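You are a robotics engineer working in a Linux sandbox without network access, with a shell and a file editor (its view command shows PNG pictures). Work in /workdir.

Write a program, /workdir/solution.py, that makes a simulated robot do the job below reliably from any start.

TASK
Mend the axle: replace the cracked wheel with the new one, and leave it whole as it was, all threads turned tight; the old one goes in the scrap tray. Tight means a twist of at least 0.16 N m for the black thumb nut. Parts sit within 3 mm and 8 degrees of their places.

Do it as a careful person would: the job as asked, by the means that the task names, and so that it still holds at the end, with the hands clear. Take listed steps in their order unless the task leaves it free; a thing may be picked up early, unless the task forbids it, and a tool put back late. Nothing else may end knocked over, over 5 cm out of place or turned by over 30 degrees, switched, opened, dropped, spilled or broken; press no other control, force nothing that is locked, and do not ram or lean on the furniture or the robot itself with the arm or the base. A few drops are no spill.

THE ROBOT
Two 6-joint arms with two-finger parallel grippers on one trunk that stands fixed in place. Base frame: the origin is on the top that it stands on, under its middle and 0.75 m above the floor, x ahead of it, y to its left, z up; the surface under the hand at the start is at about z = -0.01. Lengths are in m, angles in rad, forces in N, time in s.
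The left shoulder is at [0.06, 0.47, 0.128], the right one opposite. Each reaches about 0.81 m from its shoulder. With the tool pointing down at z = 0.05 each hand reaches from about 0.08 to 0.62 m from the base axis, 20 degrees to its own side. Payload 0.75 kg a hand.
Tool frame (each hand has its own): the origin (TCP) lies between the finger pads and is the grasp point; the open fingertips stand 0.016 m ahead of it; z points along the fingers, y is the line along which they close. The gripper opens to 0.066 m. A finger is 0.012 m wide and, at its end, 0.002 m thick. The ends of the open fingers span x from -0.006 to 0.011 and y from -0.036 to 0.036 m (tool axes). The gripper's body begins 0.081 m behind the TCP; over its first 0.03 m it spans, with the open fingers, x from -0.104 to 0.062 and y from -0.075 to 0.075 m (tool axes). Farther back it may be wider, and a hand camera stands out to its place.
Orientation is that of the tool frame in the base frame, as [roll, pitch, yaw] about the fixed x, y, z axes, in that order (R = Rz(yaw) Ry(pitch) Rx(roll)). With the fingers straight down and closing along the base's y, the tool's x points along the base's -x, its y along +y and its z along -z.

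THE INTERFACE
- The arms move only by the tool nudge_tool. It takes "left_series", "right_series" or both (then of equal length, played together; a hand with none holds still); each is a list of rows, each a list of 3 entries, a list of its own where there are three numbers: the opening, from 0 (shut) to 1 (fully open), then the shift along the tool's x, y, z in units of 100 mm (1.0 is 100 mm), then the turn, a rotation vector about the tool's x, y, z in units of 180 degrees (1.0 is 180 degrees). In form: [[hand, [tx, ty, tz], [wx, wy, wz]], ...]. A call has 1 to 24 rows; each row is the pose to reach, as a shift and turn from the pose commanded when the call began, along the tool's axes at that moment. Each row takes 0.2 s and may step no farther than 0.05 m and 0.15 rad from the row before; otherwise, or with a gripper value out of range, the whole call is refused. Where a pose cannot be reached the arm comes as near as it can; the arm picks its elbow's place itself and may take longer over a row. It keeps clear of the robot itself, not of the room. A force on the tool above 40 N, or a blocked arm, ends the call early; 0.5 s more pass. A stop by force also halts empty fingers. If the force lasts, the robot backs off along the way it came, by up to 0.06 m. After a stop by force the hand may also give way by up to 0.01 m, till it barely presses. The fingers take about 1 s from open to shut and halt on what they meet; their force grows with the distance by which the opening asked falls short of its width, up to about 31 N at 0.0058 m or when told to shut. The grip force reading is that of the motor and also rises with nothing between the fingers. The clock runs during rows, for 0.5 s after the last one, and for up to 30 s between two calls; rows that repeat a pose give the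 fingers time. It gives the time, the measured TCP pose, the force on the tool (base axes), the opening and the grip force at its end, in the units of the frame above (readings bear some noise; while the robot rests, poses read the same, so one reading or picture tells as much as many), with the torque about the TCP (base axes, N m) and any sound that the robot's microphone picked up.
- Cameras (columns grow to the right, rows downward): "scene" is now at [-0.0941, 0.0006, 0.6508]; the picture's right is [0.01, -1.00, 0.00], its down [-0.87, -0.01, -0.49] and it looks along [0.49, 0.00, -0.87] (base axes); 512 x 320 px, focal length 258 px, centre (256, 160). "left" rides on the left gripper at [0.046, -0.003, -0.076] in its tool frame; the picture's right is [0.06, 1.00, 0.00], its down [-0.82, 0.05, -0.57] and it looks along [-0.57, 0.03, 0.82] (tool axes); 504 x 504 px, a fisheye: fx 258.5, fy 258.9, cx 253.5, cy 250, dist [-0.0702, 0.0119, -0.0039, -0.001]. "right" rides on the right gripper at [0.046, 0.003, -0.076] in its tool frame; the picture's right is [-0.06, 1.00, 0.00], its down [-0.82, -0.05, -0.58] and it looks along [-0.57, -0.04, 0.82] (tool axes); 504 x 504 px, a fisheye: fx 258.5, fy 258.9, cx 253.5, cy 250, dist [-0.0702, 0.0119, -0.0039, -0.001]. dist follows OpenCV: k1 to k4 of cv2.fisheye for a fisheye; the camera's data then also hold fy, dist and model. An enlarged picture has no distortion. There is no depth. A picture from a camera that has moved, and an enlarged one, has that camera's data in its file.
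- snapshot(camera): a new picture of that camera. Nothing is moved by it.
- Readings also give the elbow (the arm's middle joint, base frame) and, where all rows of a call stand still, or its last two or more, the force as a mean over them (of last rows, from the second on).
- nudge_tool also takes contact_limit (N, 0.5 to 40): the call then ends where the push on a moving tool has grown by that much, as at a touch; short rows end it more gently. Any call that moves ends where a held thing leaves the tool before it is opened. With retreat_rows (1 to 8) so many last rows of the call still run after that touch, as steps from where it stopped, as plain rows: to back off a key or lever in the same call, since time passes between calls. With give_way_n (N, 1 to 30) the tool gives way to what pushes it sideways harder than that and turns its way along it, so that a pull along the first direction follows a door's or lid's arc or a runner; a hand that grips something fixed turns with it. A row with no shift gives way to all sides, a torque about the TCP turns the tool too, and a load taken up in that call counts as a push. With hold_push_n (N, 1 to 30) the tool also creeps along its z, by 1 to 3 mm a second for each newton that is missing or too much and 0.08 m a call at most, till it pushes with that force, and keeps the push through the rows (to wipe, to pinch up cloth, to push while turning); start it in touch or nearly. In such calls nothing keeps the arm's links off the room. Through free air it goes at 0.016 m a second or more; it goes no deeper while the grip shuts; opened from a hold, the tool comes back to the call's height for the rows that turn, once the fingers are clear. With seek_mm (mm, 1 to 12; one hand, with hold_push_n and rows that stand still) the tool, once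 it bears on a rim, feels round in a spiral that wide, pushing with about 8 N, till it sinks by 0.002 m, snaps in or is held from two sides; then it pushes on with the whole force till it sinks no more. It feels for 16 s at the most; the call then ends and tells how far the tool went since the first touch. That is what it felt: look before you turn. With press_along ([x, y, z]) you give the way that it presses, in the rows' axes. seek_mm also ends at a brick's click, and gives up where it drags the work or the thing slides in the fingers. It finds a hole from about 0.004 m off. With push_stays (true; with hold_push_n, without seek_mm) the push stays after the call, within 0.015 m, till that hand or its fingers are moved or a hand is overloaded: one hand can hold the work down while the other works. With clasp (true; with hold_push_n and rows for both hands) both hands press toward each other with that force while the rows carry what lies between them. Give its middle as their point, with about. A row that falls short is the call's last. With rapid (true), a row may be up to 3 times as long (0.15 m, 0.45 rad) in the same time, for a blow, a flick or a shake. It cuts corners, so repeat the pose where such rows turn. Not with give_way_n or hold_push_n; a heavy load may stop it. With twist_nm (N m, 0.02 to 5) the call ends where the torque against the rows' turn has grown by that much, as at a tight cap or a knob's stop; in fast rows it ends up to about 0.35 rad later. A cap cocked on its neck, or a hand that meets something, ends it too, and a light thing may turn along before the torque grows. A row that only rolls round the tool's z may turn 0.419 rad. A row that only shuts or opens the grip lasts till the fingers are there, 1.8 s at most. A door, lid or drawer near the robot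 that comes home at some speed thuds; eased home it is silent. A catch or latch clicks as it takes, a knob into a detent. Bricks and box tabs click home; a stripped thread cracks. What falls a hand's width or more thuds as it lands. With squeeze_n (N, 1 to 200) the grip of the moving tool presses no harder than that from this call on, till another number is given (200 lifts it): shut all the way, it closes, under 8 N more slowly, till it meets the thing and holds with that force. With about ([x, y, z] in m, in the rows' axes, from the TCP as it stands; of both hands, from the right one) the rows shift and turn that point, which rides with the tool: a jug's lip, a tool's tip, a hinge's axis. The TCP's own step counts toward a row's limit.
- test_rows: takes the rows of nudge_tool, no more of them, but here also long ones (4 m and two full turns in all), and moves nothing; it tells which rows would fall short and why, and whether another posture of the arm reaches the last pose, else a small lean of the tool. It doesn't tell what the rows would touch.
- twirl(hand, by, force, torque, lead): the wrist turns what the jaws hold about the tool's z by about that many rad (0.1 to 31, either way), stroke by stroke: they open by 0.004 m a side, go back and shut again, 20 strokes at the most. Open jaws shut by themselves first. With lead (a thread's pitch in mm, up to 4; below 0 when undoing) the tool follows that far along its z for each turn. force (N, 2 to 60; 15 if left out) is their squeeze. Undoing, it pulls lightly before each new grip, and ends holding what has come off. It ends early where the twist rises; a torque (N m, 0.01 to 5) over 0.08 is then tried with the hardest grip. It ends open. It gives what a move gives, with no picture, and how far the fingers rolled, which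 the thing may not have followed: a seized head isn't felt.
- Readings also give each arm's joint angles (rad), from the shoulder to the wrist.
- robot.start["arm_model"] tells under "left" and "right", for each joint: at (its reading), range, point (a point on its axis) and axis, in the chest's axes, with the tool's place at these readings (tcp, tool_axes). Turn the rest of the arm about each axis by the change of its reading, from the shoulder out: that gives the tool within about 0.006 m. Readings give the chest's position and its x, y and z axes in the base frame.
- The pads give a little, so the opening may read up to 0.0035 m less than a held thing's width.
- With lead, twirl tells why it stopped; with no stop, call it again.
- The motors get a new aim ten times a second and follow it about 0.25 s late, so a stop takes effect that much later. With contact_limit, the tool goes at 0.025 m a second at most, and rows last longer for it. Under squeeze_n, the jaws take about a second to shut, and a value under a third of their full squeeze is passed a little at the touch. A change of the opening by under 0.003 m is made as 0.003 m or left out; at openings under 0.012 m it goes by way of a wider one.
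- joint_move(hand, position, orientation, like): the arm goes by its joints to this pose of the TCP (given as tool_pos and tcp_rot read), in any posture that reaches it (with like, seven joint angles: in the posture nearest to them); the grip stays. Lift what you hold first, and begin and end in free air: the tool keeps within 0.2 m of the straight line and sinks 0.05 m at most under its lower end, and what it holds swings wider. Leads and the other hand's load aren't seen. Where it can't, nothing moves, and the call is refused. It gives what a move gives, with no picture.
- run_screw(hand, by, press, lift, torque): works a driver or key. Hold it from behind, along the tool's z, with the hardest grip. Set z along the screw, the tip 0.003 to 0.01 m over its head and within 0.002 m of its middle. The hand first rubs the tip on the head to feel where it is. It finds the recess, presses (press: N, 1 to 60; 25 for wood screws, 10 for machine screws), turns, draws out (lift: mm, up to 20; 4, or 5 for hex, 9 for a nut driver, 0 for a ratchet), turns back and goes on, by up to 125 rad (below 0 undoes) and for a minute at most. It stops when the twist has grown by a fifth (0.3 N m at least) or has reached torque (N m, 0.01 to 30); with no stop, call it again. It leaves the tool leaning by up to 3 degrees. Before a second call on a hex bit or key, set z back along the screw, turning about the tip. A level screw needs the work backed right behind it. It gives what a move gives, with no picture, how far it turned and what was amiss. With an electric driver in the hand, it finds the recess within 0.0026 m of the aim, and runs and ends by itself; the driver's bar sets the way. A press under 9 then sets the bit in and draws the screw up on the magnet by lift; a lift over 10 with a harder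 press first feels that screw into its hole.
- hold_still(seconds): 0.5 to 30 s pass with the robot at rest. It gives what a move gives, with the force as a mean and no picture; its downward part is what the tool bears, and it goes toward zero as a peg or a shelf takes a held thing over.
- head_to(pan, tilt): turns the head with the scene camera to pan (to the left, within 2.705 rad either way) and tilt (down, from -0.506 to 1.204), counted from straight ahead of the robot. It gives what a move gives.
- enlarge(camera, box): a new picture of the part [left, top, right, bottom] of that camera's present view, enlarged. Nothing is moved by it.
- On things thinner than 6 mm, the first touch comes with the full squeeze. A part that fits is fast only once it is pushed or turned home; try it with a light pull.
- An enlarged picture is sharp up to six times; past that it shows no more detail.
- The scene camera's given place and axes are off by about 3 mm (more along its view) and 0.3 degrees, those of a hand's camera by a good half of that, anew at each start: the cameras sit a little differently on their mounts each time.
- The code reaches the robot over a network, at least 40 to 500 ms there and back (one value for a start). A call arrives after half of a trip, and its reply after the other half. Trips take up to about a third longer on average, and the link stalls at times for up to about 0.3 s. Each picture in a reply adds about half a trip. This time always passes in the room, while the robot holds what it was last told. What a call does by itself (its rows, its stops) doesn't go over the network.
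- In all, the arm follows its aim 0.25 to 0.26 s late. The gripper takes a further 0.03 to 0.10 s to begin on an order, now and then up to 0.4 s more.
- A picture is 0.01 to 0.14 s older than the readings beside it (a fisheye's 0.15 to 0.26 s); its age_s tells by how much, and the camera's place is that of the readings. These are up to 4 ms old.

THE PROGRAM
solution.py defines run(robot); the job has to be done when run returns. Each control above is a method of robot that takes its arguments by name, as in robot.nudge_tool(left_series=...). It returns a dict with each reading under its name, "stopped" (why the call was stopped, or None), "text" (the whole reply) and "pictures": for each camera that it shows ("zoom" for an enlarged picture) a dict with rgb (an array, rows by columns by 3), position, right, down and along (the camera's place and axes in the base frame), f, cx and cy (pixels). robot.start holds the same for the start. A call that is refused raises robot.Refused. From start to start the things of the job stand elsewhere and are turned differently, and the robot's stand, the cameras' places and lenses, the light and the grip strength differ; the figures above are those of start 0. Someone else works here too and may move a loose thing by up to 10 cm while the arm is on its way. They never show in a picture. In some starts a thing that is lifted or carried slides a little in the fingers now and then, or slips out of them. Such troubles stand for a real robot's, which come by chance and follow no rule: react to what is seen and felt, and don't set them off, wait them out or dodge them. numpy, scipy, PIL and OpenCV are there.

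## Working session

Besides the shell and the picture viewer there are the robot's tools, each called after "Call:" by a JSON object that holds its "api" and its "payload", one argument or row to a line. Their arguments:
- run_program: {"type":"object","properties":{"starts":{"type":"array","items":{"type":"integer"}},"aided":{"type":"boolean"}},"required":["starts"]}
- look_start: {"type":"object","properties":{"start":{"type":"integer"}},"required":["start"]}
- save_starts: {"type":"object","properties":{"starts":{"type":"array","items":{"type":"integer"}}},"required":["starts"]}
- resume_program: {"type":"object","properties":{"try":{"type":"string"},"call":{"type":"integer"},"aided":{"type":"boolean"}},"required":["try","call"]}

Start 0 reads:
clock: 0.0
left_tool_pos: [0.2773, 0.0807, 0.2931]
left_tcp_rot: [3.121, -0.012, 3.136]
left_ft_force: [-0.9, -0.5, 0.8]
left_moment: [0.02, 0.01, -0.01]
left_gripper_width: 0.066
left_finger_force: 0.1
left_joint angles: [1.061, 0.401, 0.0, 0.787, 0.002, 1.977, 1.054]
left_elbow: [0.1439, 0.32, 0.3811]
right_tool_pos: [0.2616, -0.1221, 0.2932]
right_tcp_rot: [-3.123, -0.012, -3.135]
right_ft_force: [-0.3, -0.3, -0.1]
right_moment: [0.02, 0.01, 0.01]
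right_gripper_width: 0.066
right_finger_force: 0.1
right_joint angles: [1.045, 0.202, 0.0, 1.087, 0.002, 1.874, 1.038]
right_elbow: [0.1191, -0.3669, 0.41]
chest position: [0.0, -0.0002, 0.128]
chest axes: [[1.0, 0.0, 0.0], [0.0, 1.0, 0.0], [0.0, 0.0, 1.0]]
head pan, tilt: [0.009, 1.058]
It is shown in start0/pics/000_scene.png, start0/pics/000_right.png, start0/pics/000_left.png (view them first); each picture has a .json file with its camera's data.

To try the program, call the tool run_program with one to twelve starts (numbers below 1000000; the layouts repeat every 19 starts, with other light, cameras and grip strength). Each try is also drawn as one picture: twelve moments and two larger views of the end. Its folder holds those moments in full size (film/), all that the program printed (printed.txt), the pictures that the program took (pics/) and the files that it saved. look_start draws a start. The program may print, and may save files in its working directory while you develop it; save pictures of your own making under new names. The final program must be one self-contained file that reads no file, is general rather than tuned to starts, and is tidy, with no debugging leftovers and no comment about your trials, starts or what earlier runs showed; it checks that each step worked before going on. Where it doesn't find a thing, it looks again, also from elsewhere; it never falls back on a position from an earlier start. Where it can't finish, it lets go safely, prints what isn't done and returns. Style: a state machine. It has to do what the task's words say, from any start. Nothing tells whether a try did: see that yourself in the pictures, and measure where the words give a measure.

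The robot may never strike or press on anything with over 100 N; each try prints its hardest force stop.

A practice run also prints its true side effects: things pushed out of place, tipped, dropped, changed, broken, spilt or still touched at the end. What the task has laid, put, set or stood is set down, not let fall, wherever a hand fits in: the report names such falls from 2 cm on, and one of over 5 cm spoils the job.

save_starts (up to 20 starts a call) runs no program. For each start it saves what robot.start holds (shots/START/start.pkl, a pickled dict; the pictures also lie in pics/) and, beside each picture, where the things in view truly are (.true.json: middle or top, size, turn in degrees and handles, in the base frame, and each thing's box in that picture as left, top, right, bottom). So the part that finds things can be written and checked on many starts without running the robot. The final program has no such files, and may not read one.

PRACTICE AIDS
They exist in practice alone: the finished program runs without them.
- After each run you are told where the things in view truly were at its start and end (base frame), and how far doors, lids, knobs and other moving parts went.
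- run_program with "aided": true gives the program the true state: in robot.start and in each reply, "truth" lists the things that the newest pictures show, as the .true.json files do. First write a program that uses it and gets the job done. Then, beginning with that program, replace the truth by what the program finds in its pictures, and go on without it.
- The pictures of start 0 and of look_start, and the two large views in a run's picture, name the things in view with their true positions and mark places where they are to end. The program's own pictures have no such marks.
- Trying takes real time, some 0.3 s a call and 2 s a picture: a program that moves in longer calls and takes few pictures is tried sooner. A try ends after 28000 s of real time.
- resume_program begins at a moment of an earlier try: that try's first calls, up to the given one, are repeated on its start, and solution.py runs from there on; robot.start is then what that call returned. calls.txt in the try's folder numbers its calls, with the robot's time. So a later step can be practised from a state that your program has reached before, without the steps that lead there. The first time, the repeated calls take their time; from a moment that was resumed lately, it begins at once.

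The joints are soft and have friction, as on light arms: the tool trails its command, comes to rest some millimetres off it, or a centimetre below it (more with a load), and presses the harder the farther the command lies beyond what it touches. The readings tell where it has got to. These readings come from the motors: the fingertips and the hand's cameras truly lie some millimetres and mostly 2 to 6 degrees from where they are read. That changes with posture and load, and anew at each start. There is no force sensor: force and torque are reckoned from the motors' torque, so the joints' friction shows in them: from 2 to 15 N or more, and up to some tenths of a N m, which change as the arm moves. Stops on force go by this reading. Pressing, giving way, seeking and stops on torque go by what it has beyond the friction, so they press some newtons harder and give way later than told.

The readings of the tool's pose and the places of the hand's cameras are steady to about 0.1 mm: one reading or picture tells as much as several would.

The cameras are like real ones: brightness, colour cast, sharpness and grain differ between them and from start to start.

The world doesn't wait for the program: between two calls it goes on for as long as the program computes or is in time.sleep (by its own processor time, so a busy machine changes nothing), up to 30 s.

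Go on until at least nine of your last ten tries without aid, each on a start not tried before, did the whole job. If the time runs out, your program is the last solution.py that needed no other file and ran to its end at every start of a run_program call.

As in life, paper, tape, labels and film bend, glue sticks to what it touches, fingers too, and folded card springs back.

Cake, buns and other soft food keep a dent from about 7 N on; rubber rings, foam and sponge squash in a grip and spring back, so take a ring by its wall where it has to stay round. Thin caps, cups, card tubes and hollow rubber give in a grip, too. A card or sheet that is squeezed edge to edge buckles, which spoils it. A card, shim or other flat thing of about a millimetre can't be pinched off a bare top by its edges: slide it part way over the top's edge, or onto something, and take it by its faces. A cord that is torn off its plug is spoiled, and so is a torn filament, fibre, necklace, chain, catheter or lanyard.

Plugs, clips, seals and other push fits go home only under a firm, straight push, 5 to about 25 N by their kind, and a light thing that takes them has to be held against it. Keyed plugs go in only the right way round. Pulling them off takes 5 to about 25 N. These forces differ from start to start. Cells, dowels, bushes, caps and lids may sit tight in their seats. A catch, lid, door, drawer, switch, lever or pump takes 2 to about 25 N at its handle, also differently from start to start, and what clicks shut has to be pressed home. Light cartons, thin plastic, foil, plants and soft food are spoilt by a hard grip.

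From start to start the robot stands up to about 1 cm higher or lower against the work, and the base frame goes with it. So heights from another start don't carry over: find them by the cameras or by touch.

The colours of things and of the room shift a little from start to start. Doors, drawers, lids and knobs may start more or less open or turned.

```bash
cd /workdir && ls -laR . | head -60 && cat start0/pics/*.json; nproc; free -g; python3 -V
```

```text
.:
total 16
drwxr-xr-x  4 agent agent 4096 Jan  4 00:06 .
drwxr-xr-x 22 root  root  4096 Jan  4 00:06 ..
drwxr-xr-x  2 agent agent 4096 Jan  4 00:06 pics
drwxr-xr-x  3 agent agent 4096 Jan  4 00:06 start0

./pics:
total 8
drwxr-xr-x 2 agent agent 4096 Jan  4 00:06 .
drwxr-xr-x 4 agent agent 4096 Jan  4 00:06 ..

./start0:
total 12
drwxr-xr-x 3 agent agent 4096 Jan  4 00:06 .
drwxr-xr-x 4 agent agent 4096 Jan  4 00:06 ..
drwxr-xr-x 2 agent agent 4096 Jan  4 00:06 pics

./start0/pics:
total 980
drwxr-xr-x 2 agent agent   4096 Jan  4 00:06 .
drwxr-xr-x 3 agent agent   4096 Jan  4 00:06 ..
-rw-r--r-- 1 agent agent    275 Jan  1  1970 000_left.json
-rw-r--r-- 1 agent agent 363579 Jan  1  1970 000_left.png
-rw-r--r-- 1 agent agent    275 Jan  1  1970 000_right.json
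-rw-r--r-- 1 agent agent 342010 Jan  1  1970 000_right.png
-rw-r--r-- 1 agent agent    195 Jan  1  1970 000_scene.json
-rw-r--r-- 1 agent agent 272186 Jan  1  1970 000_scene.png
{"position": [0.2322, 0.0772, 0.3703], "right": [-0.0528, 0.9984, 0.0203], "down": [0.8245, 0.0321, 0.5651], "along": [0.5636, 0.0466, -0.8248], "f": 258.5, "cx": 253.5, "cy": 250.0, "fy": 258.9, "dist": [-0.0702, 0.0119, -0.0039, -0.001], "model": "fisheye", "age_s": 0.209}{"position": [0.2154, -0.118, 0.3707], "right": [0.054, 0.9984, -0.021], "down": [0.8238, -0.0326, 0.5659], "along": [0.5642, -0.0478, -0.8242], "f": 258.5, "cx": 253.5, "cy": 250.0, "fy": 258.9, "dist": [-0.0702, 0.0119, -0.0039, -0.001], "model": "fisheye", "age_s": 0.221}{"position": [-0.0941, 0.0006, 0.6508], "right": [0.0081, -1.0, 0.0], "down": [-0.8714, -0.0071, -0.4905], "along": [0.4904, 0.004, -0.8715], "f": 258.1, "cx": 256.0, "cy": 160.0, "age_s": 0.052}2
               total        used        free      shared  buff/cache   available
Mem:               3           0           3           0           0           3
Swap:              0           0           0
Python 3.13.15
```

View /workdir/start0/pics/000_scene.png

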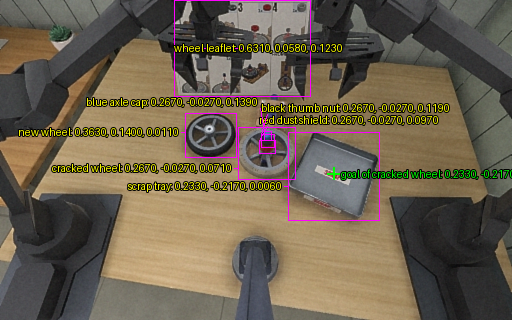

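View /workdir/start0/pics/000_right.png

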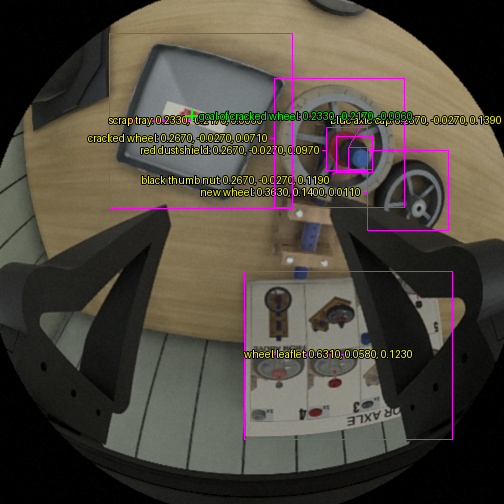

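View /workdir/start0/pics/000_left.png

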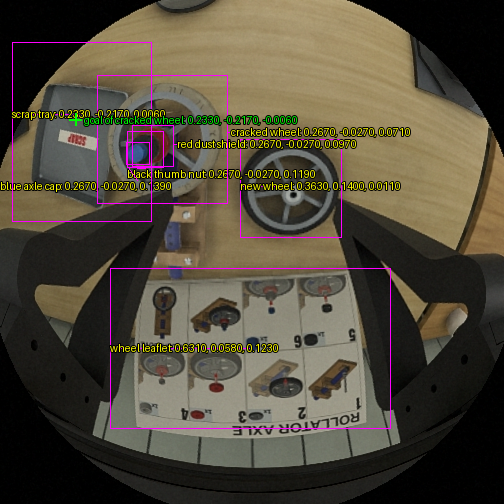

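Call:
{"api": "save_starts", "payload": {
  "starts": [0,1,2,3,4,5,6,7,8,9,10,11,12,13,14,15,16,17,18]
}}

```text
shots/0: start.pkl, pics/000_scene.true.json, pics/000_right.true.json, pics/000_left.true.json
shots/1: start.pkl, pics/000_scene.true.json, pics/000_right.true.json, pics/000_left.true.json
shots/2: start.pkl, pics/000_scene.true.json, pics/000_right.true.json, pics/000_left.true.json
shots/3: start.pkl, pics/000_scene.true.json, pics/000_right.true.json, pics/000_left.true.json
shots/4: start.pkl, pics/000_scene.true.json, pics/000_right.true.json, pics/000_left.true.json
shots/5: start.pkl, pics/000_scene.true.json, pics/000_right.true.json, pics/000_left.true.json
shots/6: start.pkl, pics/000_scene.true.json, pics/000_right.true.json, pics/000_left.true.json
shots/7: start.pkl, pics/000_scene.true.json, pics/000_right.true.json, pics/000_left.true.json
shots/8: start.pkl, pics/000_scene.true.json, pics/000_right.true.json, pics/000_left.true.json
shots/9: start.pkl, pics/000_scene.true.json, pics/000_right.true.json, pics/000_left.true.json
shots/10: start.pkl, pics/000_scene.true.json, pics/000_right.true.json, pics/000_left.true.json
shots/11: start.pkl, pics/000_scene.true.json, pics/000_right.true.json, pics/000_left.true.json
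shots/12: start.pkl, pics/000_scene.true.json, pics/000_right.true.json, pics/000_left.true.json
shots/13: start.pkl, pics/000_scene.true.json, pics/000_right.true.json, pics/000_left.true.json
shots/14: start.pkl, pics/000_scene.true.json, pics/000_right.true.json, pics/000_left.true.json
shots/15: start.pkl, pics/000_scene.true.json, pics/000_right.true.json, pics/000_left.true.json
shots/16: start.pkl, pics/000_scene.true.json, pics/000_right.true.json, pics/000_left.true.json
shots/17: start.pkl, pics/000_scene.true.json, pics/000_right.true.json, pics/000_left.true.json
shots/18: start.pkl, pics/000_scene.true.json, pics/000_right.true.json, pics/000_left.true.json
```

```bash
cd /workdir && ls -la . && python3 -c "import cv2, scipy, numpy; print(cv2.__version__, scipy.__version__, numpy.__version__)"; pip list 2>/dev/null
```

```text
total 20
drwxr-xr-x  5 agent agent 4096 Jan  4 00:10 .
drwxr-xr-x 22 root  root  4096 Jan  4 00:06 ..
drwxr-xr-x  2 agent agent 4096 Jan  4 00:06 pics
drwxr-xr-x 21 agent agent 4096 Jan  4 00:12 shots
drwxr-xr-x  3 agent agent 4096 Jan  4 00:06 start0
4.12.0 1.16.1 2.3.5
```

```bash
cd /workdir && ls shots/0 shots/0/pics; cat shots/0/pics/000_scene.true.json; echo; python3 -c "
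import pickle
d=pickle.load(open('shots/0/start.pkl','rb'))
for k,v in d.items():
    if k=='pictures':
        for c,p in v.items(): print(c,{a:(b if a!='rgb' else b.shape) for a,b in p.items()})
    else: print(k,':',v)
"
```

```text
shots/0:
pics
start.pkl

shots/0/pics:
000_left.json
000_left.png
000_left.true.json
000_right.json
000_right.png
000_right.true.json
000_scene.json
000_scene.png
000_scene.true.json
{"time_s": 0.0, "things": [{"name": "new wheel", "centre": [0.363, 0.14, 0.011], "size": [0.151, 0.151, 0.042], "yaw": 133.0, "tilt": 0, "foot_top_z": [-0.01, 0.032], "box": [185, 113, 236, 157]}, {"name": "red dust shield", "centre": [0.267, -0.027, 0.097], "size": [0.042, 0.042, 0.009], "yaw": -98.0, "tilt": 0, "foot_top_z": [0.092, 0.101], "box": [259, 140, 275, 153]}, {"name": "black thumb nut", "centre": [0.267, -0.027, 0.119], "size": [0.032, 0.032, 0.014], "yaw": -98.0, "tilt": 0, "foot_top_z": [0.112, 0.126], "box": [261, 134, 274, 147]}, {"name": "blue axle cap", "centre": [0.267, -0.027, 0.139], "size": [0.018, 0.018, 0.015], "yaw": -98.0, "tilt": 0, "foot_top_z": [0.131, 0.146], "box": [264, 131, 271, 140]}, {"name": "cracked wheel", "centre": [0.267, -0.027, 0.071], "size": [0.151, 0.151, 0.042], "yaw": -98.0, "tilt": 0, "foot_top_z": [0.05, 0.092], "box": [238, 127, 295, 179]}, {"name": "scrap tray", "top": [0.233, -0.217, -0.006], "size": [0.19, 0.19], "yaw": -116.0}, {"name": "scrap tray", "centre": [0.233, -0.217, 0.006], "size": [0.2, 0.2, 0.032], "yaw": -116.0, "tilt": 0, "foot_top_z": [-0.01, 0.022], "box": [288, 132, 379, 220]}, {"name": "wheel leaflet", "centre": [0.631, 0.058, 0.123], "size": [0.42, 0.193, 0.265], "yaw": -89.0, "tilt": 0, "foot_top_z": [-0.01, 0.255], "box": [174, 0, 310, 96]}]}
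stopped : None
text : clock: 0.0
left_tool_pos: [0.2773, 0.0807, 0.2931]
left_tcp_rot: [3.121, -0.012, 3.136]
left_ft_force: [-0.9, -0.5, 0.8]
left_moment: [0.02, 0.01, -0.01]
left_gripper_width: 0.066
left_finger_force: 0.1
left_joint angles: [1.061, 0.401, 0.0, 0.787, 0.002, 1.977, 1.054]
left_elbow: [0.1439, 0.32, 0.3811]
right_tool_pos: [0.2616, -0.1221, 0.2932]
right_tcp_rot: [-3.123, -0.012, -3.135]
right_ft_force: [-0.3, -0.3, -0.1]
right_moment: [0.02, 0.01, 0.01]
right_gripper_width: 0.066
right_finger_force: 0.1
right_joint angles: [1.045, 0.202, 0.0, 1.087, 0.002, 1.874, 1.038]
right_elbow: [0.1191, -0.3669, 0.41]
chest position: [0.0, -0.0002, 0.128]
chest axes: [[1.0, 0.0, 0.0], [0.0, 1.0, 0.0], [0.0, 0.0, 1.0]]
head pan, tilt: [0.009, 1.058]
clock : 0.0
left_tool_pos : [0.2773, 0.0807, 0.2931]
left_tcp_rot : [3.121, -0.012, 3.136]
left_ft_force : [-0.9, -0.5, 0.8]
left_moment : [0.02, 0.01, -0.01]
left_gripper_width : 0.066
left_finger_force : 0.1
left_joint angles : [1.061, 0.401, 0.0, 0.787, 0.002, 1.977, 1.054]
left_elbow : [0.1439, 0.32, 0.3811]
right_tool_pos : [0.2616, -0.1221, 0.2932]
right_tcp_rot : [-3.123, -0.012, -3.135]
right_ft_force : [-0.3, -0.3, -0.1]
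right_moment : [0.02, 0.01, 0.01]
right_gripper_width : 0.066
right_finger_force : 0.1
right_joint angles : [1.045, 0.202, 0.0, 1.087, 0.002, 1.874, 1.038]
right_elbow : [0.1191, -0.3669, 0.41]
chest position : [0.0, -0.0002, 0.128]
chest axes : [[1.0, 0.0, 0.0], [0.0, 1.0, 0.0], [0.0, 0.0, 1.0]]
head pan, tilt : [0.009, 1.058]
scene {'position': array([-9.410e-02,  6.000e-04,  6.508e-01]), 'right': array([ 0.0081, -1.    ,  0.    ]), 'down': array([-0.8714, -0.0071, -0.4905]), 'along': array([ 0.4904,  0.004 , -0.8715]), 'f': 258.1, 'cx': 256.0, 'cy': 160.0, 'age_s': 0.052, 'rgb': (320, 512, 3)}
right {'position': array([ 0.2154, -0.118 ,  0.3707]), 'right': array([ 0.054 ,  0.9984, -0.021 ]), 'down': array([ 0.8238, -0.0326,  0.5659]), 'along': array([ 0.5642, -0.0478, -0.8242]), 'f': 258.5, 'cx': 253.5, 'cy': 250.0, 'fy': 258.9, 'dist': array([-0.0702,  0.0119, -0.0039, -0.001 ]), 'model': 'fisheye', 'age_s': 0.221, 'rgb': (504, 504, 3)}
left {'position': array([0.2322, 0.0772, 0.3703]), 'right': array([-0.0528,  0.9984,  0.0203]), 'down': array([0.8245, 0.0321, 0.5651]), 'along': array([ 0.5636,  0.0466, -0.8248]), 'f': 258.5, 'cx': 253.5, 'cy': 250.0, 'fy': 258.9, 'dist': array([-0.0702,  0.0119, -0.0039, -0.001 ]), 'model': 'fisheye', 'age_s': 0.209, 'rgb': (504, 504, 3)}
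arm_model : {'left': {'at': [1.06081, 0.40177, 0.00017, 0.78697, 0.00209, 1.97711, 1.05488], 'range': [[-3.05433, 3.05433], [-1.81514, 1.22173], [0.0, 0.0], [0.03491, 3.10669], [-3.05433, 3.05433], [-1.8326, 2.19911], [-3.05433, 3.05433]], 'point': [[0.06, 0.47, -0.048], [0.06, 0.47, 0.0], [0.06, 0.47, 0.0], [0.144, 0.3198, 0.2529], [0.2346, 0.1578, 0.3274], [0.2799, 0.0768, 0.3647], [0.2785, 0.0789, 0.26]], 'axis': [[0.0, 0.0, -1.0], [0.8728, 0.4881, 0.0], [0.0, 0.0, 0.0], [0.8728, 0.4881, 0.0], [-0.4529, 0.8099, -0.3728], [0.8732, 0.4874, -0.002], [0.0136, -0.0203, 0.9997]], 'slides': [False, False, False, False, False, False, False], 'tcp': [0.2773, 0.0809, 0.165], 'tool_axes': [[-0.9999, 0.0059, 0.0129], [0.0062, 0.9998, 0.0202], [-0.0128, 0.0203, -0.9997]]}, 'right': {'at': [1.0458, 0.20228, 0.0, 1.08804, 0.00105, 1.87483, 1.03882], 'range': [[-3.05433, 3.05433], [-1.81514, 1.22173], [0.0, 0.0], [0.03491, 3.10669], [-3.05433, 3.05433], [-1.8326, 2.19911], [-3.05433, 3.05433]], 'point': [[0.06, -0.47, -0.048], [0.06, -0.47, 0.0], [0.06, -0.47, 0.0], [0.1195, -0.3673, 0.2819], [0.2158, -0.201, 0.3373], [0.264, -0.1179, 0.3649], [0.2626, -0.12, 0.2602]], 'axis': [[0.0, 0.0, 1.0], [-0.8653, 0.5013, 0.0], [0.0, 0.0, 0.0], [-0.8653, 0.5013, 0.0], [0.4817, 0.8315, 0.2767], [-0.8654, 0.501, 0.001], [-0.0128, -0.0201, -0.9997]], 'slides': [False, False, False, False, False, False, False], 'tcp': [0.2615, -0.1219, 0.1653], 'tool_axes': [[-0.9999, -0.0063, 0.0121], [-0.0065, 0.9998, -0.02], [-0.012, -0.0201, -0.9997]]}}
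```

```bash
cd /workdir && mkdir -p view && python3 -c "
import pickle, numpy as np, cv2, json
ims=[]
for s in range(19):
    d=pickle.load(open(f'shots/{s}/start.pkl','rb'))
    im=np.ascontiguousarray(d['pictures']['scene']['rgb'][:,:,::-1])
    cv2.putText(im,str(s),(5,20),0,0.7,(0,255,255),2)
    ims.append(im)
ims.append(ims[0]*0)
cv2.imwrite('view/all_a.png',np.vstack([np.hstack(ims[i*3:i*3+3]) for i in range(3)]))
cv2.imwrite('view/all_b.png',np.vstack([np.hstack(ims[9+i*3:9+i*3+3]) for i in range(3)]))
for s in range(19):
    t=json.load(open(f'shots/{s}/pics/000_scene.true.json'))
    print(s, str(t)[:0])
"
```

```text
0 
1 
2 
3 
4 
5 
6 
7 
8 
9 
10 
11 
12 
13 
14 
15 
16 
17 
18 
```

View /workdir/view/all_a.png

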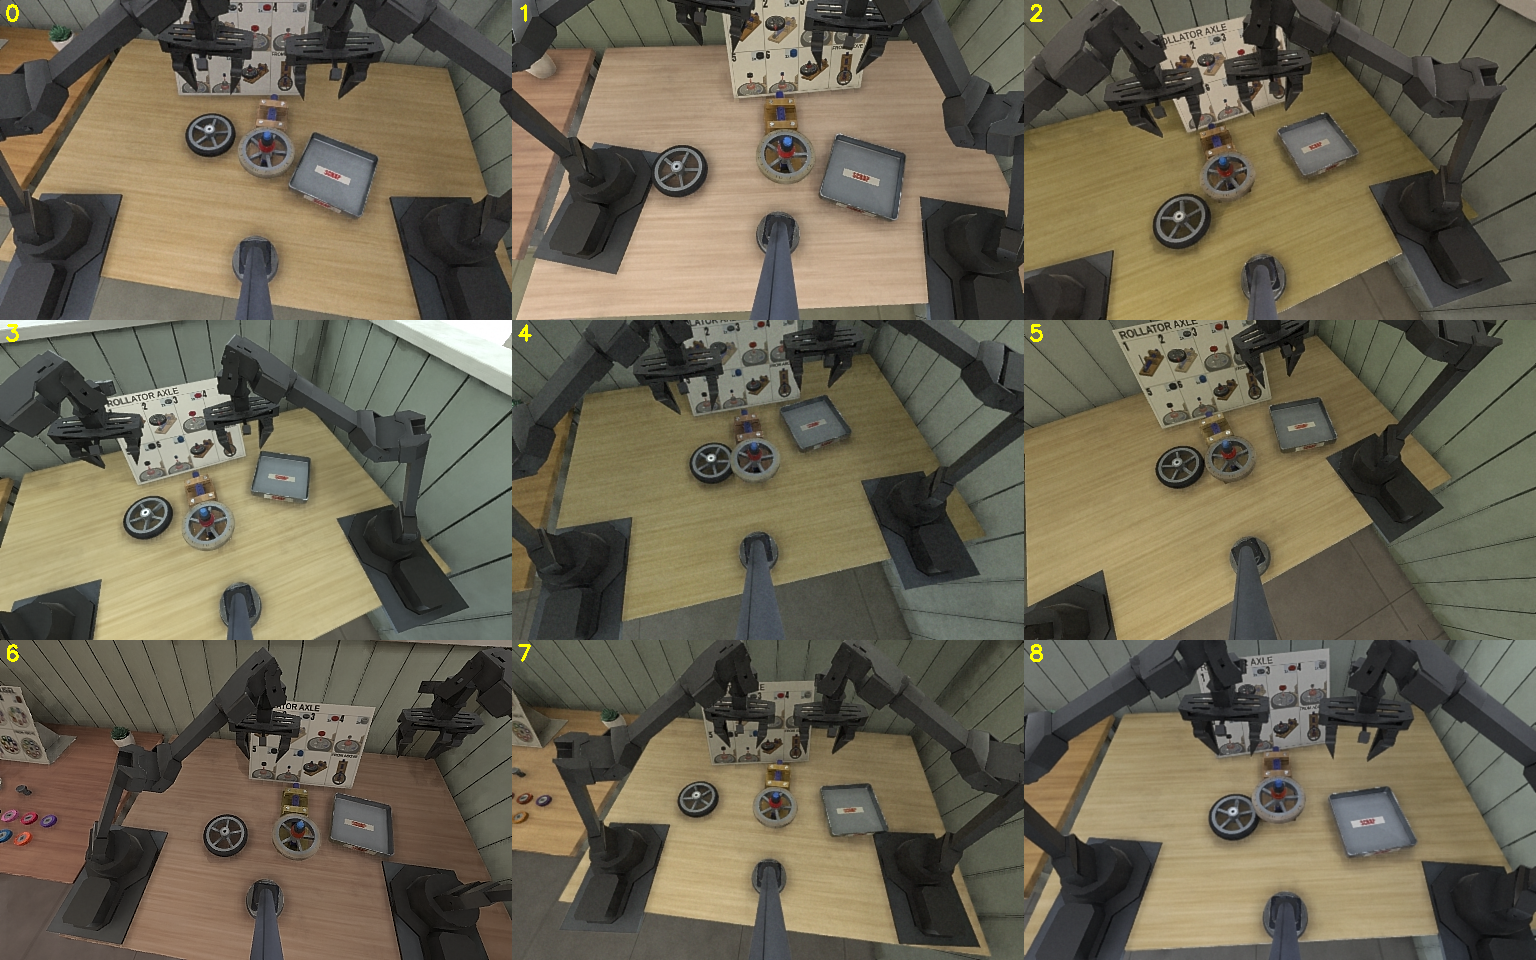

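View /workdir/view/all_b.png

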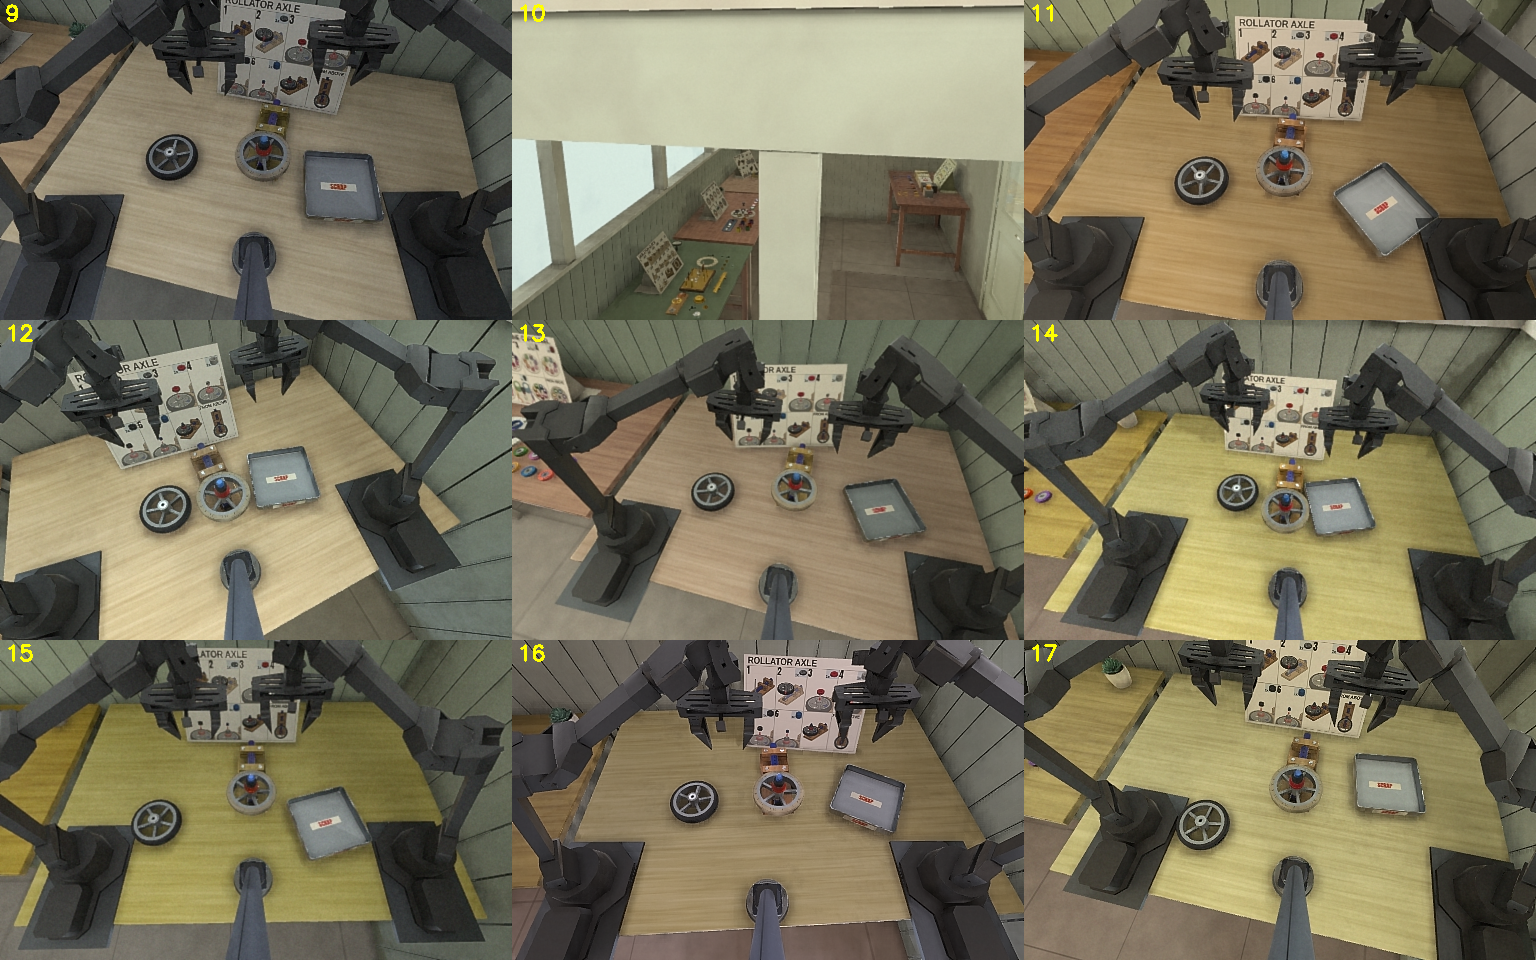

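```bash
cd /workdir && python3 -c "
import pickle, numpy as np, cv2, json
for s in range(19):
    d=pickle.load(open(f'shots/{s}/start.pkl','rb'))
    print(s, d['left_tool_pos'], d['right_tool_pos'], d['head pan, tilt'], d['pictures']['scene']['position'], d['pictures']['scene']['f'])
    seen={}
    for c in ['scene','left','right']:
        t=json.load(open(f'shots/{s}/pics/000_{c}.true.json'))
        for th in t['things']:
            if 'centre' in th: seen[th['name']]=th
    for n,th in seen.items(): print('   ',n,th['centre'],th['size'],th['yaw'],th['foot_top_z'])
"
```

```text
0 [0.2773, 0.0807, 0.2931] [0.2616, -0.1221, 0.2932] [0.009, 1.058] [-9.410e-02  6.000e-04  6.508e-01] 258.1
    new wheel [0.363, 0.14, 0.011] [0.151, 0.151, 0.042] 133.0 [-0.01, 0.032]
    red dust shield [0.267, -0.027, 0.097] [0.042, 0.042, 0.009] -98.0 [0.092, 0.101]
    black thumb nut [0.267, -0.027, 0.119] [0.032, 0.032, 0.014] -98.0 [0.112, 0.126]
    blue axle cap [0.267, -0.027, 0.139] [0.018, 0.018, 0.015] -98.0 [0.131, 0.146]
    cracked wheel [0.267, -0.027, 0.071] [0.151, 0.151, 0.042] -98.0 [0.05, 0.092]
    scrap tray [0.233, -0.217, 0.006] [0.2, 0.2, 0.032] -116.0 [-0.01, 0.022]
    wheel leaflet [0.631, 0.058, 0.123] [0.42, 0.193, 0.265] -89.0 [-0.01, 0.255]
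1 [0.3025, 0.1843, 0.301] [0.2837, -0.0557, 0.3001] [0.175, 1.129] [-0.0999  0.0106  0.6463] 249.8
    new wheel [0.122, 0.295, 0.018] [0.151, 0.151, 0.042] 64.0 [-0.003, 0.039]
    red dust shield [0.189, 0.013, 0.104] [0.042, 0.042, 0.009] -78.0 [0.099, 0.108]
    black thumb nut [0.189, 0.013, 0.126] [0.032, 0.032, 0.014] -78.0 [0.119, 0.133]
    blue axle cap [0.189, 0.013, 0.146] [0.018, 0.018, 0.015] -78.0 [0.138, 0.153]
    cracked wheel [0.189, 0.013, 0.078] [0.151, 0.151, 0.042] -78.0 [0.057, 0.099]
    scrap tray [0.195, -0.204, 0.013] [0.2, 0.2, 0.032] -100.0 [-0.003, 0.029]
    wheel leaflet [0.55, 0.034, 0.13] [0.42, 0.193, 0.265] -73.0 [-0.003, 0.262]
2 [0.2707, 0.1017, 0.2971] [0.273, -0.0925, 0.2973] [-0.26, 0.986] [-0.0918 -0.0182  0.6557] 243.6
    new wheel [0.2, 0.182, 0.015] [0.151, 0.151, 0.042] -1.0 [-0.006, 0.036]
    red dust shield [0.271, 0.037, 0.1] [0.042, 0.042, 0.009] -82.0 [0.096, 0.105]
    black thumb nut [0.271, 0.037, 0.122] [0.032, 0.032, 0.014] -82.0 [0.115, 0.129]
    blue axle cap [0.271, 0.037, 0.142] [0.018, 0.018, 0.015] -82.0 [0.135, 0.15]
    cracked wheel [0.271, 0.037, 0.075] [0.151, 0.151, 0.042] -82.0 [0.054, 0.096]
    scrap tray [0.352, -0.258, 0.01] [0.2, 0.2, 0.032] -80.0 [-0.006, 0.026]
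    wheel leaflet [0.653, -0.034, 0.126] [0.42, 0.193, 0.265] -80.0 [-0.006, 0.259]
3 [0.2988, 0.1903, 0.3028] [0.275, -0.0849, 0.3013] [-0.262, 0.932] [-0.0888 -0.0191  0.6596] 221.6
    new wheel [0.329, 0.234, 0.02] [0.151, 0.151, 0.042] -119.0 [-0.001, 0.041]
    red dust shield [0.218, 0.042, 0.105] [0.042, 0.042, 0.009] -84.0 [0.101, 0.11]
    black thumb nut [0.218, 0.042, 0.127] [0.032, 0.032, 0.014] -84.0 [0.12, 0.134]
    blue axle cap [0.218, 0.042, 0.147] [0.018, 0.018, 0.015] -84.0 [0.14, 0.155]
    cracked wheel [0.218, 0.042, 0.08] [0.151, 0.151, 0.042] -84.0 [0.059, 0.101]
    scrap tray [0.375, -0.242, 0.015] [0.2, 0.2, 0.032] -116.0 [-0.001, 0.031]
    wheel leaflet [0.595, 0.079, 0.131] [0.42, 0.193, 0.265] -84.0 [-0.001, 0.264]
4 [0.2764, 0.0857, 0.2987] [0.3003, -0.1871, 0.3001] [-0.168, 1.108] [-0.0983 -0.0105  0.6476] 224.2
    new wheel [0.312, 0.108, 0.017] [0.151, 0.151, 0.042] 117.0 [-0.004, 0.038]
    red dust shield [0.261, -0.032, 0.102] [0.042, 0.042, 0.009] -88.0 [0.098, 0.107]
    black thumb nut [0.261, -0.032, 0.124] [0.032, 0.032, 0.014] -88.0 [0.117, 0.131]
    blue axle cap [0.261, -0.032, 0.144] [0.018, 0.018, 0.015] -88.0 [0.137, 0.152]
    cracked wheel [0.261, -0.032, 0.077] [0.151, 0.151, 0.042] -88.0 [0.056, 0.098]
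    scrap tray [0.419, -0.269, 0.012] [0.2, 0.2, 0.032] -78.0 [-0.004, 0.028]
    wheel leaflet [0.645, -0.035, 0.128] [0.42, 0.193, 0.265] -87.0 [-0.004, 0.261]
5 [0.3004, 0.4691, 0.3236] [0.2716, -0.2273, 0.3034] [-0.503, 1.114] [-0.1056 -0.0299  0.6472] 224.6
    new wheel [0.365, 0.075, 0.02] [0.151, 0.151, 0.042] -80.0 [-0.001, 0.041]
    red dust shield [0.274, -0.076, 0.105] [0.042, 0.042, 0.009] -92.0 [0.101, 0.11]
    black thumb nut [0.274, -0.076, 0.127] [0.032, 0.032, 0.014] -92.0 [0.12, 0.134]
    blue axle cap [0.274, -0.076, 0.147] [0.018, 0.018, 0.015] -92.0 [0.14, 0.155]
    cracked wheel [0.274, -0.076, 0.08] [0.151, 0.151, 0.042] -92.0 [0.059, 0.101]
    scrap tray [0.32, -0.361, 0.015] [0.2, 0.2, 0.032] -106.0 [-0.001, 0.031]
    wheel leaflet [0.619, -0.137, 0.131] [0.42, 0.193, 0.265] -99.0 [-0.001, 0.264]
6 [0.2848, 0.0486, 0.2945] [0.346, -0.3261, 0.2963] [0.14, 0.983] [-0.0899  0.0099  0.6561] 203.6
    new wheel [0.184, 0.157, 0.013] [0.151, 0.151, 0.042] -142.0 [-0.008, 0.034]
    red dust shield [0.186, -0.074, 0.098] [0.042, 0.042, 0.009] -90.0 [0.094, 0.103]
    steel spacer [0.186, -0.074, 0.108] [0.02, 0.02, 0.01] -90.0 [0.103, 0.113]
    black thumb nut [0.186, -0.074, 0.12] [0.032, 0.032, 0.014] -90.0 [0.113, 0.127]
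    blue axle cap [0.186, -0.074, 0.14] [0.018, 0.018, 0.015] -90.0 [0.133, 0.148]
    cracked wheel [0.186, -0.074, 0.073] [0.151, 0.151, 0.042] -90.0 [0.052, 0.094]
    scrap tray [0.293, -0.307, 0.008] [0.2, 0.2, 0.032] -100.0 [-0.008, 0.024]
    wheel leaflet [0.548, -0.089, 0.124] [0.42, 0.193, 0.265] -89.0 [-0.008, 0.257]
7 [0.2788, 0.0768, 0.297] [0.2664, -0.1127, 0.2972] [0.031, 1.052] [-0.0936  0.0021  0.6513] 195.4
    new wheel [0.273, 0.278, 0.015] [0.151, 0.151, 0.042] -121.0 [-0.006, 0.036]
    red dust shield [0.218, -0.013, 0.1] [0.042, 0.042, 0.009] -94.0 [0.096, 0.105]
    black thumb nut [0.218, -0.013, 0.122] [0.032, 0.032, 0.014] -94.0 [0.115, 0.129]
    blue axle cap [0.218, -0.013, 0.142] [0.018, 0.018, 0.015] -94.0 [0.135, 0.15]
    cracked wheel [0.218, -0.013, 0.075] [0.151, 0.151, 0.042] -94.0 [0.054, 0.096]
    scrap tray [0.249, -0.298, 0.01] [0.2, 0.2, 0.032] -84.0 [-0.006, 0.026]
    wheel leaflet [0.562, 0.06, 0.126] [0.42, 0.193, 0.265] -85.0 [-0.006, 0.259]
8 [0.2617, 0.1238, 0.2988] [0.2664, -0.1114, 0.299] [0.077, 0.993] [-0.0901  0.0053  0.6553] 247.9
    new wheel [0.262, 0.169, 0.016] [0.151, 0.151, 0.042] 1.0 [-0.005, 0.037]
    red dust shield [0.295, 0.038, 0.102] [0.042, 0.042, 0.009] -83.0 [0.097, 0.106]
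    black thumb nut [0.295, 0.038, 0.124] [0.032, 0.032, 0.014] -83.0 [0.117, 0.131]
    blue axle cap [0.295, 0.038, 0.144] [0.018, 0.018, 0.015] -83.0 [0.136, 0.151]
    cracked wheel [0.295, 0.038, 0.076] [0.151, 0.151, 0.042] -83.0 [0.055, 0.097]
    scrap tray [0.277, -0.23, 0.011] [0.2, 0.2, 0.032] -76.0 [-0.005, 0.027]
    wheel leaflet [0.643, 0.1, 0.128] [0.42, 0.193, 0.265] -75.0 [-0.005, 0.261]
9 [0.2745, 0.0923, 0.2973] [0.3029, -0.1827, 0.2985] [-0.012, 1.052] [-0.0935 -0.0008  0.651 ] 250.8
    new wheel [0.284, 0.242, 0.015] [0.151, 0.151, 0.042] 138.0 [-0.006, 0.036]
    red dust shield [0.251, -0.027, 0.101] [0.042, 0.042, 0.009] -103.0 [0.096, 0.105]
    black thumb nut [0.251, -0.027, 0.123] [0.032, 0.032, 0.014] -103.0 [0.116, 0.13]
    blue axle cap [0.251, -0.027, 0.143] [0.018, 0.018, 0.015] -103.0 [0.136, 0.151]
    cracked wheel [0.251, -0.027, 0.075] [0.151, 0.151, 0.042] -103.0 [0.054, 0.096]
    scrap tray [0.185, -0.242, 0.01] [0.2, 0.2, 0.032] -95.0 [-0.006, 0.026]
    wheel leaflet [0.592, -0.101, 0.127] [0.42, 0.193, 0.265] -104.0 [-0.006, 0.26]Traceback (most recent call last):
  File "<string>", line 5, in <module>
    print(s, d['left_tool_pos'], d['right_tool_pos'], d['head pan, tilt'], d['pictures']['scene']['position'], d['pictures']['scene']['f'])
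                                                      ~^^^^^^^^^^^^^^^^^^
KeyError: 'head pan, tilt'
```

```bash
cd /workdir && python3 -c "
import pickle, numpy as np, cv2, json
d=pickle.load(open(f'shots/10/start.pkl','rb'))
print(d['text']); print(d.keys())
for c,p in d['pictures'].items(): print(c,{a:(b if a!='rgb' else b.shape) for a,b in p.items()})
for s in range(10,19):
    d=pickle.load(open(f'shots/{s}/start.pkl','rb'))
    print(s, d['left_tool_pos'], d['right_tool_pos'], d.get('head pan, tilt'), d['pictures']['scene']['position'], d['pictures']['scene']['f'], d['pictures']['left']['f'])
    seen={}
    for c in ['scene','left','right']:
        t=json.load(open(f'shots/{s}/pics/000_{c}.true.json'))
        for th in t['things']:
            if 'centre' in th: seen[th['name']]=th
    for n,th in seen.items(): print('   ',n,th['centre'],th['size'],th['yaw'],th['foot_top_z'])
"; ls shots/10/pics
```

```text
clock: 0.0
left_tool_pos: [0.274, 0.0938, 0.3015]
left_tcp_rot: [3.122, -0.012, 3.135]
left_ft_force: [0.5, 0.8, -0.1]
left_moment: [-0.01, -0.03, -0.02]
left_gripper_width: 0.066
left_finger_force: 0.3
left_joint angles: [1.052, 0.349, 0.0, 0.84, 0.002, 1.976, 1.047]
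left_elbow: [0.139, 0.3319, 0.3899]
right_tool_pos: [0.2644, -0.1164, 0.3013]
right_tcp_rot: [-3.123, -0.012, 3.137]
right_ft_force: [0.6, -0.6, 0.3]
right_moment: [0.0, 0.01, -0.02]
right_gripper_width: 0.066
right_finger_force: 0.1
right_joint angles: [1.047, 0.239, 0.0, 1.007, 0.002, 1.918, 1.051]
right_elbow: [0.124, -0.3579, 0.4049]
chest position: [-0.0, 0.0, 0.1281]
chest axes: [[1.0, -0.0004, 0.0], [0.0004, 1.0, 0.0], [0.0, 0.0, 1.0]]
dict_keys(['stopped', 'text', 'clock', 'left_tool_pos', 'left_tcp_rot', 'left_ft_force', 'left_moment', 'left_gripper_width', 'left_finger_force', 'left_joint angles', 'left_elbow', 'right_tool_pos', 'right_tcp_rot', 'right_ft_force', 'right_moment', 'right_gripper_width', 'right_finger_force', 'right_joint angles', 'right_elbow', 'chest position', 'chest axes', 'pictures', 'arm_model'])
scene {'position': array([-0.2867,  5.2849,  1.6061]), 'right': array([-0.9948, -0.1022,  0.    ]), 'down': array([-0.0263,  0.2557, -0.9664]), 'along': array([ 0.0988, -0.9613, -0.257 ]), 'f': 439.6, 'cx': 256.0, 'cy': 160.0, 'age_s': 0.047, 'rgb': (320, 512, 3)}
right {'position': array([ 0.2181, -0.112 ,  0.3787]), 'right': array([ 0.0648,  0.9977, -0.0197]), 'down': array([ 0.823 , -0.0422,  0.5666]), 'along': array([ 0.5644, -0.053 , -0.8238]), 'f': 258.5, 'cx': 253.5, 'cy': 250.0, 'fy': 258.9, 'dist': array([-0.0702,  0.0119, -0.0039, -0.001 ]), 'model': 'fisheye', 'age_s': 0.244, 'rgb': (504, 504, 3)}
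left {'position': array([0.2287, 0.0904, 0.3789]), 'right': array([-0.0528,  0.9984,  0.0197]), 'down': array([0.8234, 0.0324, 0.5665]), 'along': array([ 0.565 ,  0.0462, -0.8238]), 'f': 258.5, 'cx': 253.5, 'cy': 250.0, 'fy': 258.9, 'dist': array([-0.0702,  0.0119, -0.0039, -0.001 ]), 'model': 'fisheye', 'age_s': 0.218, 'rgb': (504, 504, 3)}
10 [0.274, 0.0938, 0.3015] [0.2644, -0.1164, 0.3013] None [-0.2867  5.2849  1.6061] 439.6 258.5
    new wheel [0.21, 0.181, 0.019] [0.151, 0.151, 0.042] -47.0 [-0.002, 0.04]
    red dust shield [0.242, 0.011, 0.105] [0.042, 0.042, 0.009] -95.0 [0.1, 0.109]
    black thumb nut [0.242, 0.011, 0.127] [0.032, 0.032, 0.014] -95.0 [0.12, 0.134]
    blue axle cap [0.242, 0.011, 0.147] [0.018, 0.018, 0.015] -95.0 [0.139, 0.154]
    cracked wheel [0.242, 0.011, 0.079] [0.151, 0.151, 0.042] -95.0 [0.058, 0.1]
    scrap tray [0.182, -0.256, 0.014] [0.2, 0.2, 0.032] -98.0 [-0.002, 0.03]
    wheel leaflet [0.552, -0.098, 0.131] [0.42, 0.193, 0.265] -111.0 [-0.002, 0.263]
11 [0.2633, 0.1204, 0.2954] [0.3045, -0.1801, 0.2956] [0.002, 0.984] [-8.940e-02  2.000e-04  6.559e-01] 259.6 258.5
    new wheel [0.277, 0.224, 0.013] [0.151, 0.151, 0.042] 41.0 [-0.008, 0.034]
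    red dust shield [0.275, -0.011, 0.098] [0.042, 0.042, 0.009] -98.0 [0.094, 0.103]
    black thumb nut [0.275, -0.011, 0.12] [0.032, 0.032, 0.014] -98.0 [0.113, 0.127]
    blue axle cap [0.275, -0.011, 0.141] [0.018, 0.018, 0.015] -98.0 [0.133, 0.148]
    cracked wheel [0.275, -0.011, 0.073] [0.151, 0.151, 0.042] -98.0 [0.052, 0.094]
    scrap tray [0.198, -0.279, 0.008] [0.2, 0.2, 0.032] -58.0 [-0.008, 0.024]
    wheel leaflet [0.623, -0.072, 0.125] [0.42, 0.193, 0.265] -93.0 [-0.008, 0.257]
12 [0.2623, 0.1231, 0.2981] [0.3108, -0.1674, 0.2979] [-0.295, 1.054] [-0.0966 -0.0193  0.6511] 227.6 258.5
    new wheel [0.239, 0.171, 0.015] [0.151, 0.151, 0.042] 85.0 [-0.006, 0.036]
    red dust shield [0.199, -0.007, 0.101] [0.042, 0.042, 0.009] -82.0 [0.096, 0.105]
    black thumb nut [0.199, -0.007, 0.123] [0.032, 0.032, 0.014] -82.0 [0.116, 0.13]
    blue axle cap [0.199, -0.007, 0.143] [0.018, 0.018, 0.015] -82.0 [0.135, 0.15]
    cracked wheel [0.199, -0.007, 0.075] [0.151, 0.151, 0.042] -82.0 [0.054, 0.096]
    scrap tray [0.242, -0.203, 0.01] [0.2, 0.2, 0.032] -97.0 [-0.006, 0.026]
    wheel leaflet [0.541, 0.102, 0.127] [0.42, 0.193, 0.265] -87.0 [-0.006, 0.26]
13 [0.2578, 0.1317, 0.2969] [0.2649, -0.1136, 0.2961] [0.187, 0.981] [-0.0904  0.0132  0.6561] 212.7 258.5
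    new wheel [0.255, 0.277, 0.014] [0.151, 0.151, 0.042] -38.0 [-0.007, 0.035]
    red dust shield [0.28, -0.003, 0.1] [0.042, 0.042, 0.009] -92.0 [0.095, 0.104]
    black thumb nut [0.28, -0.003, 0.122] [0.032, 0.032, 0.014] -92.0 [0.115, 0.129]
    blue axle cap [0.28, -0.003, 0.142] [0.018, 0.018, 0.015] -92.0 [0.134, 0.149]
    cracked wheel [0.28, -0.003, 0.074] [0.151, 0.151, 0.042] -92.0 [0.053, 0.095]
    scrap tray [0.297, -0.301, 0.009] [0.2, 0.2, 0.032] -70.0 [-0.007, 0.025]
    wheel leaflet [0.618, 0.074, 0.126] [0.42, 0.193, 0.265] -78.0 [-0.007, 0.258]
14 [0.3118, 0.1671, 0.2955] [0.2713, -0.0974, 0.2949] [0.14, 0.96] [-0.0886  0.01    0.6576] 207.0 258.5
    new wheel [0.291, 0.218, 0.013] [0.151, 0.151, 0.042] 79.0 [-0.008, 0.034]
    red dust shield [0.213, 0.035, 0.098] [0.042, 0.042, 0.009] -90.0 [0.094, 0.103]
    black thumb nut [0.213, 0.035, 0.12] [0.032, 0.032, 0.014] -90.0 [0.113, 0.127]
    blue axle cap [0.213, 0.035, 0.14] [0.018, 0.018, 0.015] -90.0 [0.133, 0.148]
    cracked wheel [0.213, 0.035, 0.073] [0.151, 0.151, 0.042] -90.0 [0.052, 0.094]
    scrap tray [0.285, -0.142, 0.008] [0.2, 0.2, 0.032] -75.0 [-0.008, 0.024]
    wheel leaflet [0.592, 0.119, 0.124] [0.42, 0.193, 0.265] -90.0 [-0.008, 0.257]
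15 [0.2604, 0.1271, 0.2979] [0.2782, -0.0751, 0.2973] [-0.014, 1.08] [-0.0955 -0.0009  0.6494] 221.3 258.5
    new wheel [0.173, 0.299, 0.015] [0.151, 0.151, 0.042] 111.0 [-0.006, 0.036]
    red dust shield [0.243, 0.002, 0.101] [0.042, 0.042, 0.009] -90.0 [0.096, 0.105]
    black thumb nut [0.243, 0.002, 0.123] [0.032, 0.032, 0.014] -90.0 [0.116, 0.13]
    blue axle cap [0.243, 0.002, 0.143] [0.018, 0.018, 0.015] -90.0 [0.135, 0.15]
    cracked wheel [0.243, 0.002, 0.075] [0.151, 0.151, 0.042] -90.0 [0.054, 0.096]
    scrap tray [0.167, -0.232, 0.01] [0.2, 0.2, 0.032] -75.0 [-0.006, 0.026]
    wheel leaflet [0.606, 0.039, 0.127] [0.42, 0.193, 0.265] -91.0 [-0.006, 0.26]
16 [0.2761, 0.085, 0.2939] [0.2936, -0.1974, 0.2946] [0.0, 1.021] [-9.160e-02  1.000e-04  6.533e-01] 233.7 258.5
    new wheel [0.304, 0.234, 0.012] [0.151, 0.151, 0.042] -6.0 [-0.009, 0.033]
    red dust shield [0.297, -0.033, 0.097] [0.042, 0.042, 0.009] -87.0 [0.093, 0.102]
    black thumb nut [0.297, -0.033, 0.119] [0.032, 0.032, 0.014] -87.0 [0.112, 0.126]
    blue axle cap [0.297, -0.033, 0.139] [0.018, 0.018, 0.015] -87.0 [0.132, 0.147]
    cracked wheel [0.297, -0.033, 0.072] [0.151, 0.151, 0.042] -87.0 [0.051, 0.093]
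    scrap tray [0.315, -0.326, 0.007] [0.2, 0.2, 0.032] -116.0 [-0.009, 0.023]
    wheel leaflet [0.633, -0.13, 0.123] [0.42, 0.193, 0.265] -95.0 [-0.009, 0.256]
17 [0.2881, 0.2064, 0.2965] [0.2826, -0.0545, 0.2955] [0.213, 1.103] [-0.0985  0.0133  0.648 ] 234.6 258.5
    new wheel [0.093, 0.284, 0.013] [0.151, 0.151, 0.042] -79.0 [-0.008, 0.034]
    red dust shield [0.236, 0.04, 0.098] [0.042, 0.042, 0.009] -90.0 [0.094, 0.103]
    black thumb nut [0.236, 0.04, 0.12] [0.032, 0.032, 0.014] -90.0 [0.113, 0.127]
    blue axle cap [0.236, 0.04, 0.141] [0.018, 0.018, 0.015] -90.0 [0.133, 0.148]
    cracked wheel [0.236, 0.04, 0.073] [0.151, 0.151, 0.042] -90.0 [0.052, 0.094]
    scrap tray [0.345, -0.234, 0.008] [0.2, 0.2, 0.032] -84.0 [-0.008, 0.024]
    wheel leaflet [0.616, 0.073, 0.125] [0.42, 0.193, 0.265] -89.0 [-0.008, 0.257]
18 [0.2674, 0.1112, 0.2999] [0.2713, -0.0967, 0.2998] [0.131, 1.042] [-0.0936  0.0087  0.6519] 253.8 258.5
    new wheel [0.236, 0.187, 0.018] [0.151, 0.151, 0.042] 10.0 [-0.003, 0.039]
    red dust shield [0.192, 0.017, 0.103] [0.042, 0.042, 0.009] -77.0 [0.099, 0.108]
    black thumb nut [0.192, 0.017, 0.125] [0.032, 0.032, 0.014] -77.0 [0.118, 0.132]
    blue axle cap [0.192, 0.017, 0.145] [0.018, 0.018, 0.015] -77.0 [0.138, 0.153]
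    cracked wheel [0.192, 0.017, 0.078] [0.151, 0.151, 0.042] -77.0 [0.057, 0.099]
    wheel leaflet [0.496, 0.129, 0.129] [0.42, 0.193, 0.265] -63.0 [-0.003, 0.262]
    scrap tray [0.269, -0.195, 0.013] [0.2, 0.2, 0.032] -74.0 [-0.003, 0.029]
000_left.json
000_left.png
000_left.true.json
000_right.json
000_right.png
000_right.true.json
000_scene.json
000_scene.png
000_scene.true.json
```

Call:
{"api": "look_start", "payload": {
  "start": 10
}}

```text
clock: 0.0
left_tool_pos: [0.274, 0.0938, 0.3015]
left_tcp_rot: [3.122, -0.012, 3.135]
left_ft_force: [0.5, 0.8, -0.1]
left_moment: [-0.01, -0.03, -0.02]
left_gripper_width: 0.066
left_finger_force: 0.3
left_joint angles: [1.052, 0.349, 0.0, 0.84, 0.002, 1.976, 1.047]
left_elbow: [0.139, 0.3319, 0.3899]
right_tool_pos: [0.2644, -0.1164, 0.3013]
right_tcp_rot: [-3.123, -0.012, 3.137]
right_ft_force: [0.6, -0.6, 0.3]
right_moment: [0.0, 0.01, -0.02]
right_gripper_width: 0.066
right_finger_force: 0.1
right_joint angles: [1.047, 0.239, 0.0, 1.007, 0.002, 1.918, 1.051]
right_elbow: [0.124, -0.3579, 0.4049]
chest position: [-0.0, 0.0, 0.1281]
chest axes: [[1.0, -0.0004, 0.0], [0.0004, 1.0, 0.0], [0.0, 0.0, 1.0]]
pictures: runs/002_start10/pics/000_scene.png, runs/002_start10/pics/000_right.png, runs/002_start10/pics/000_left.png
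```

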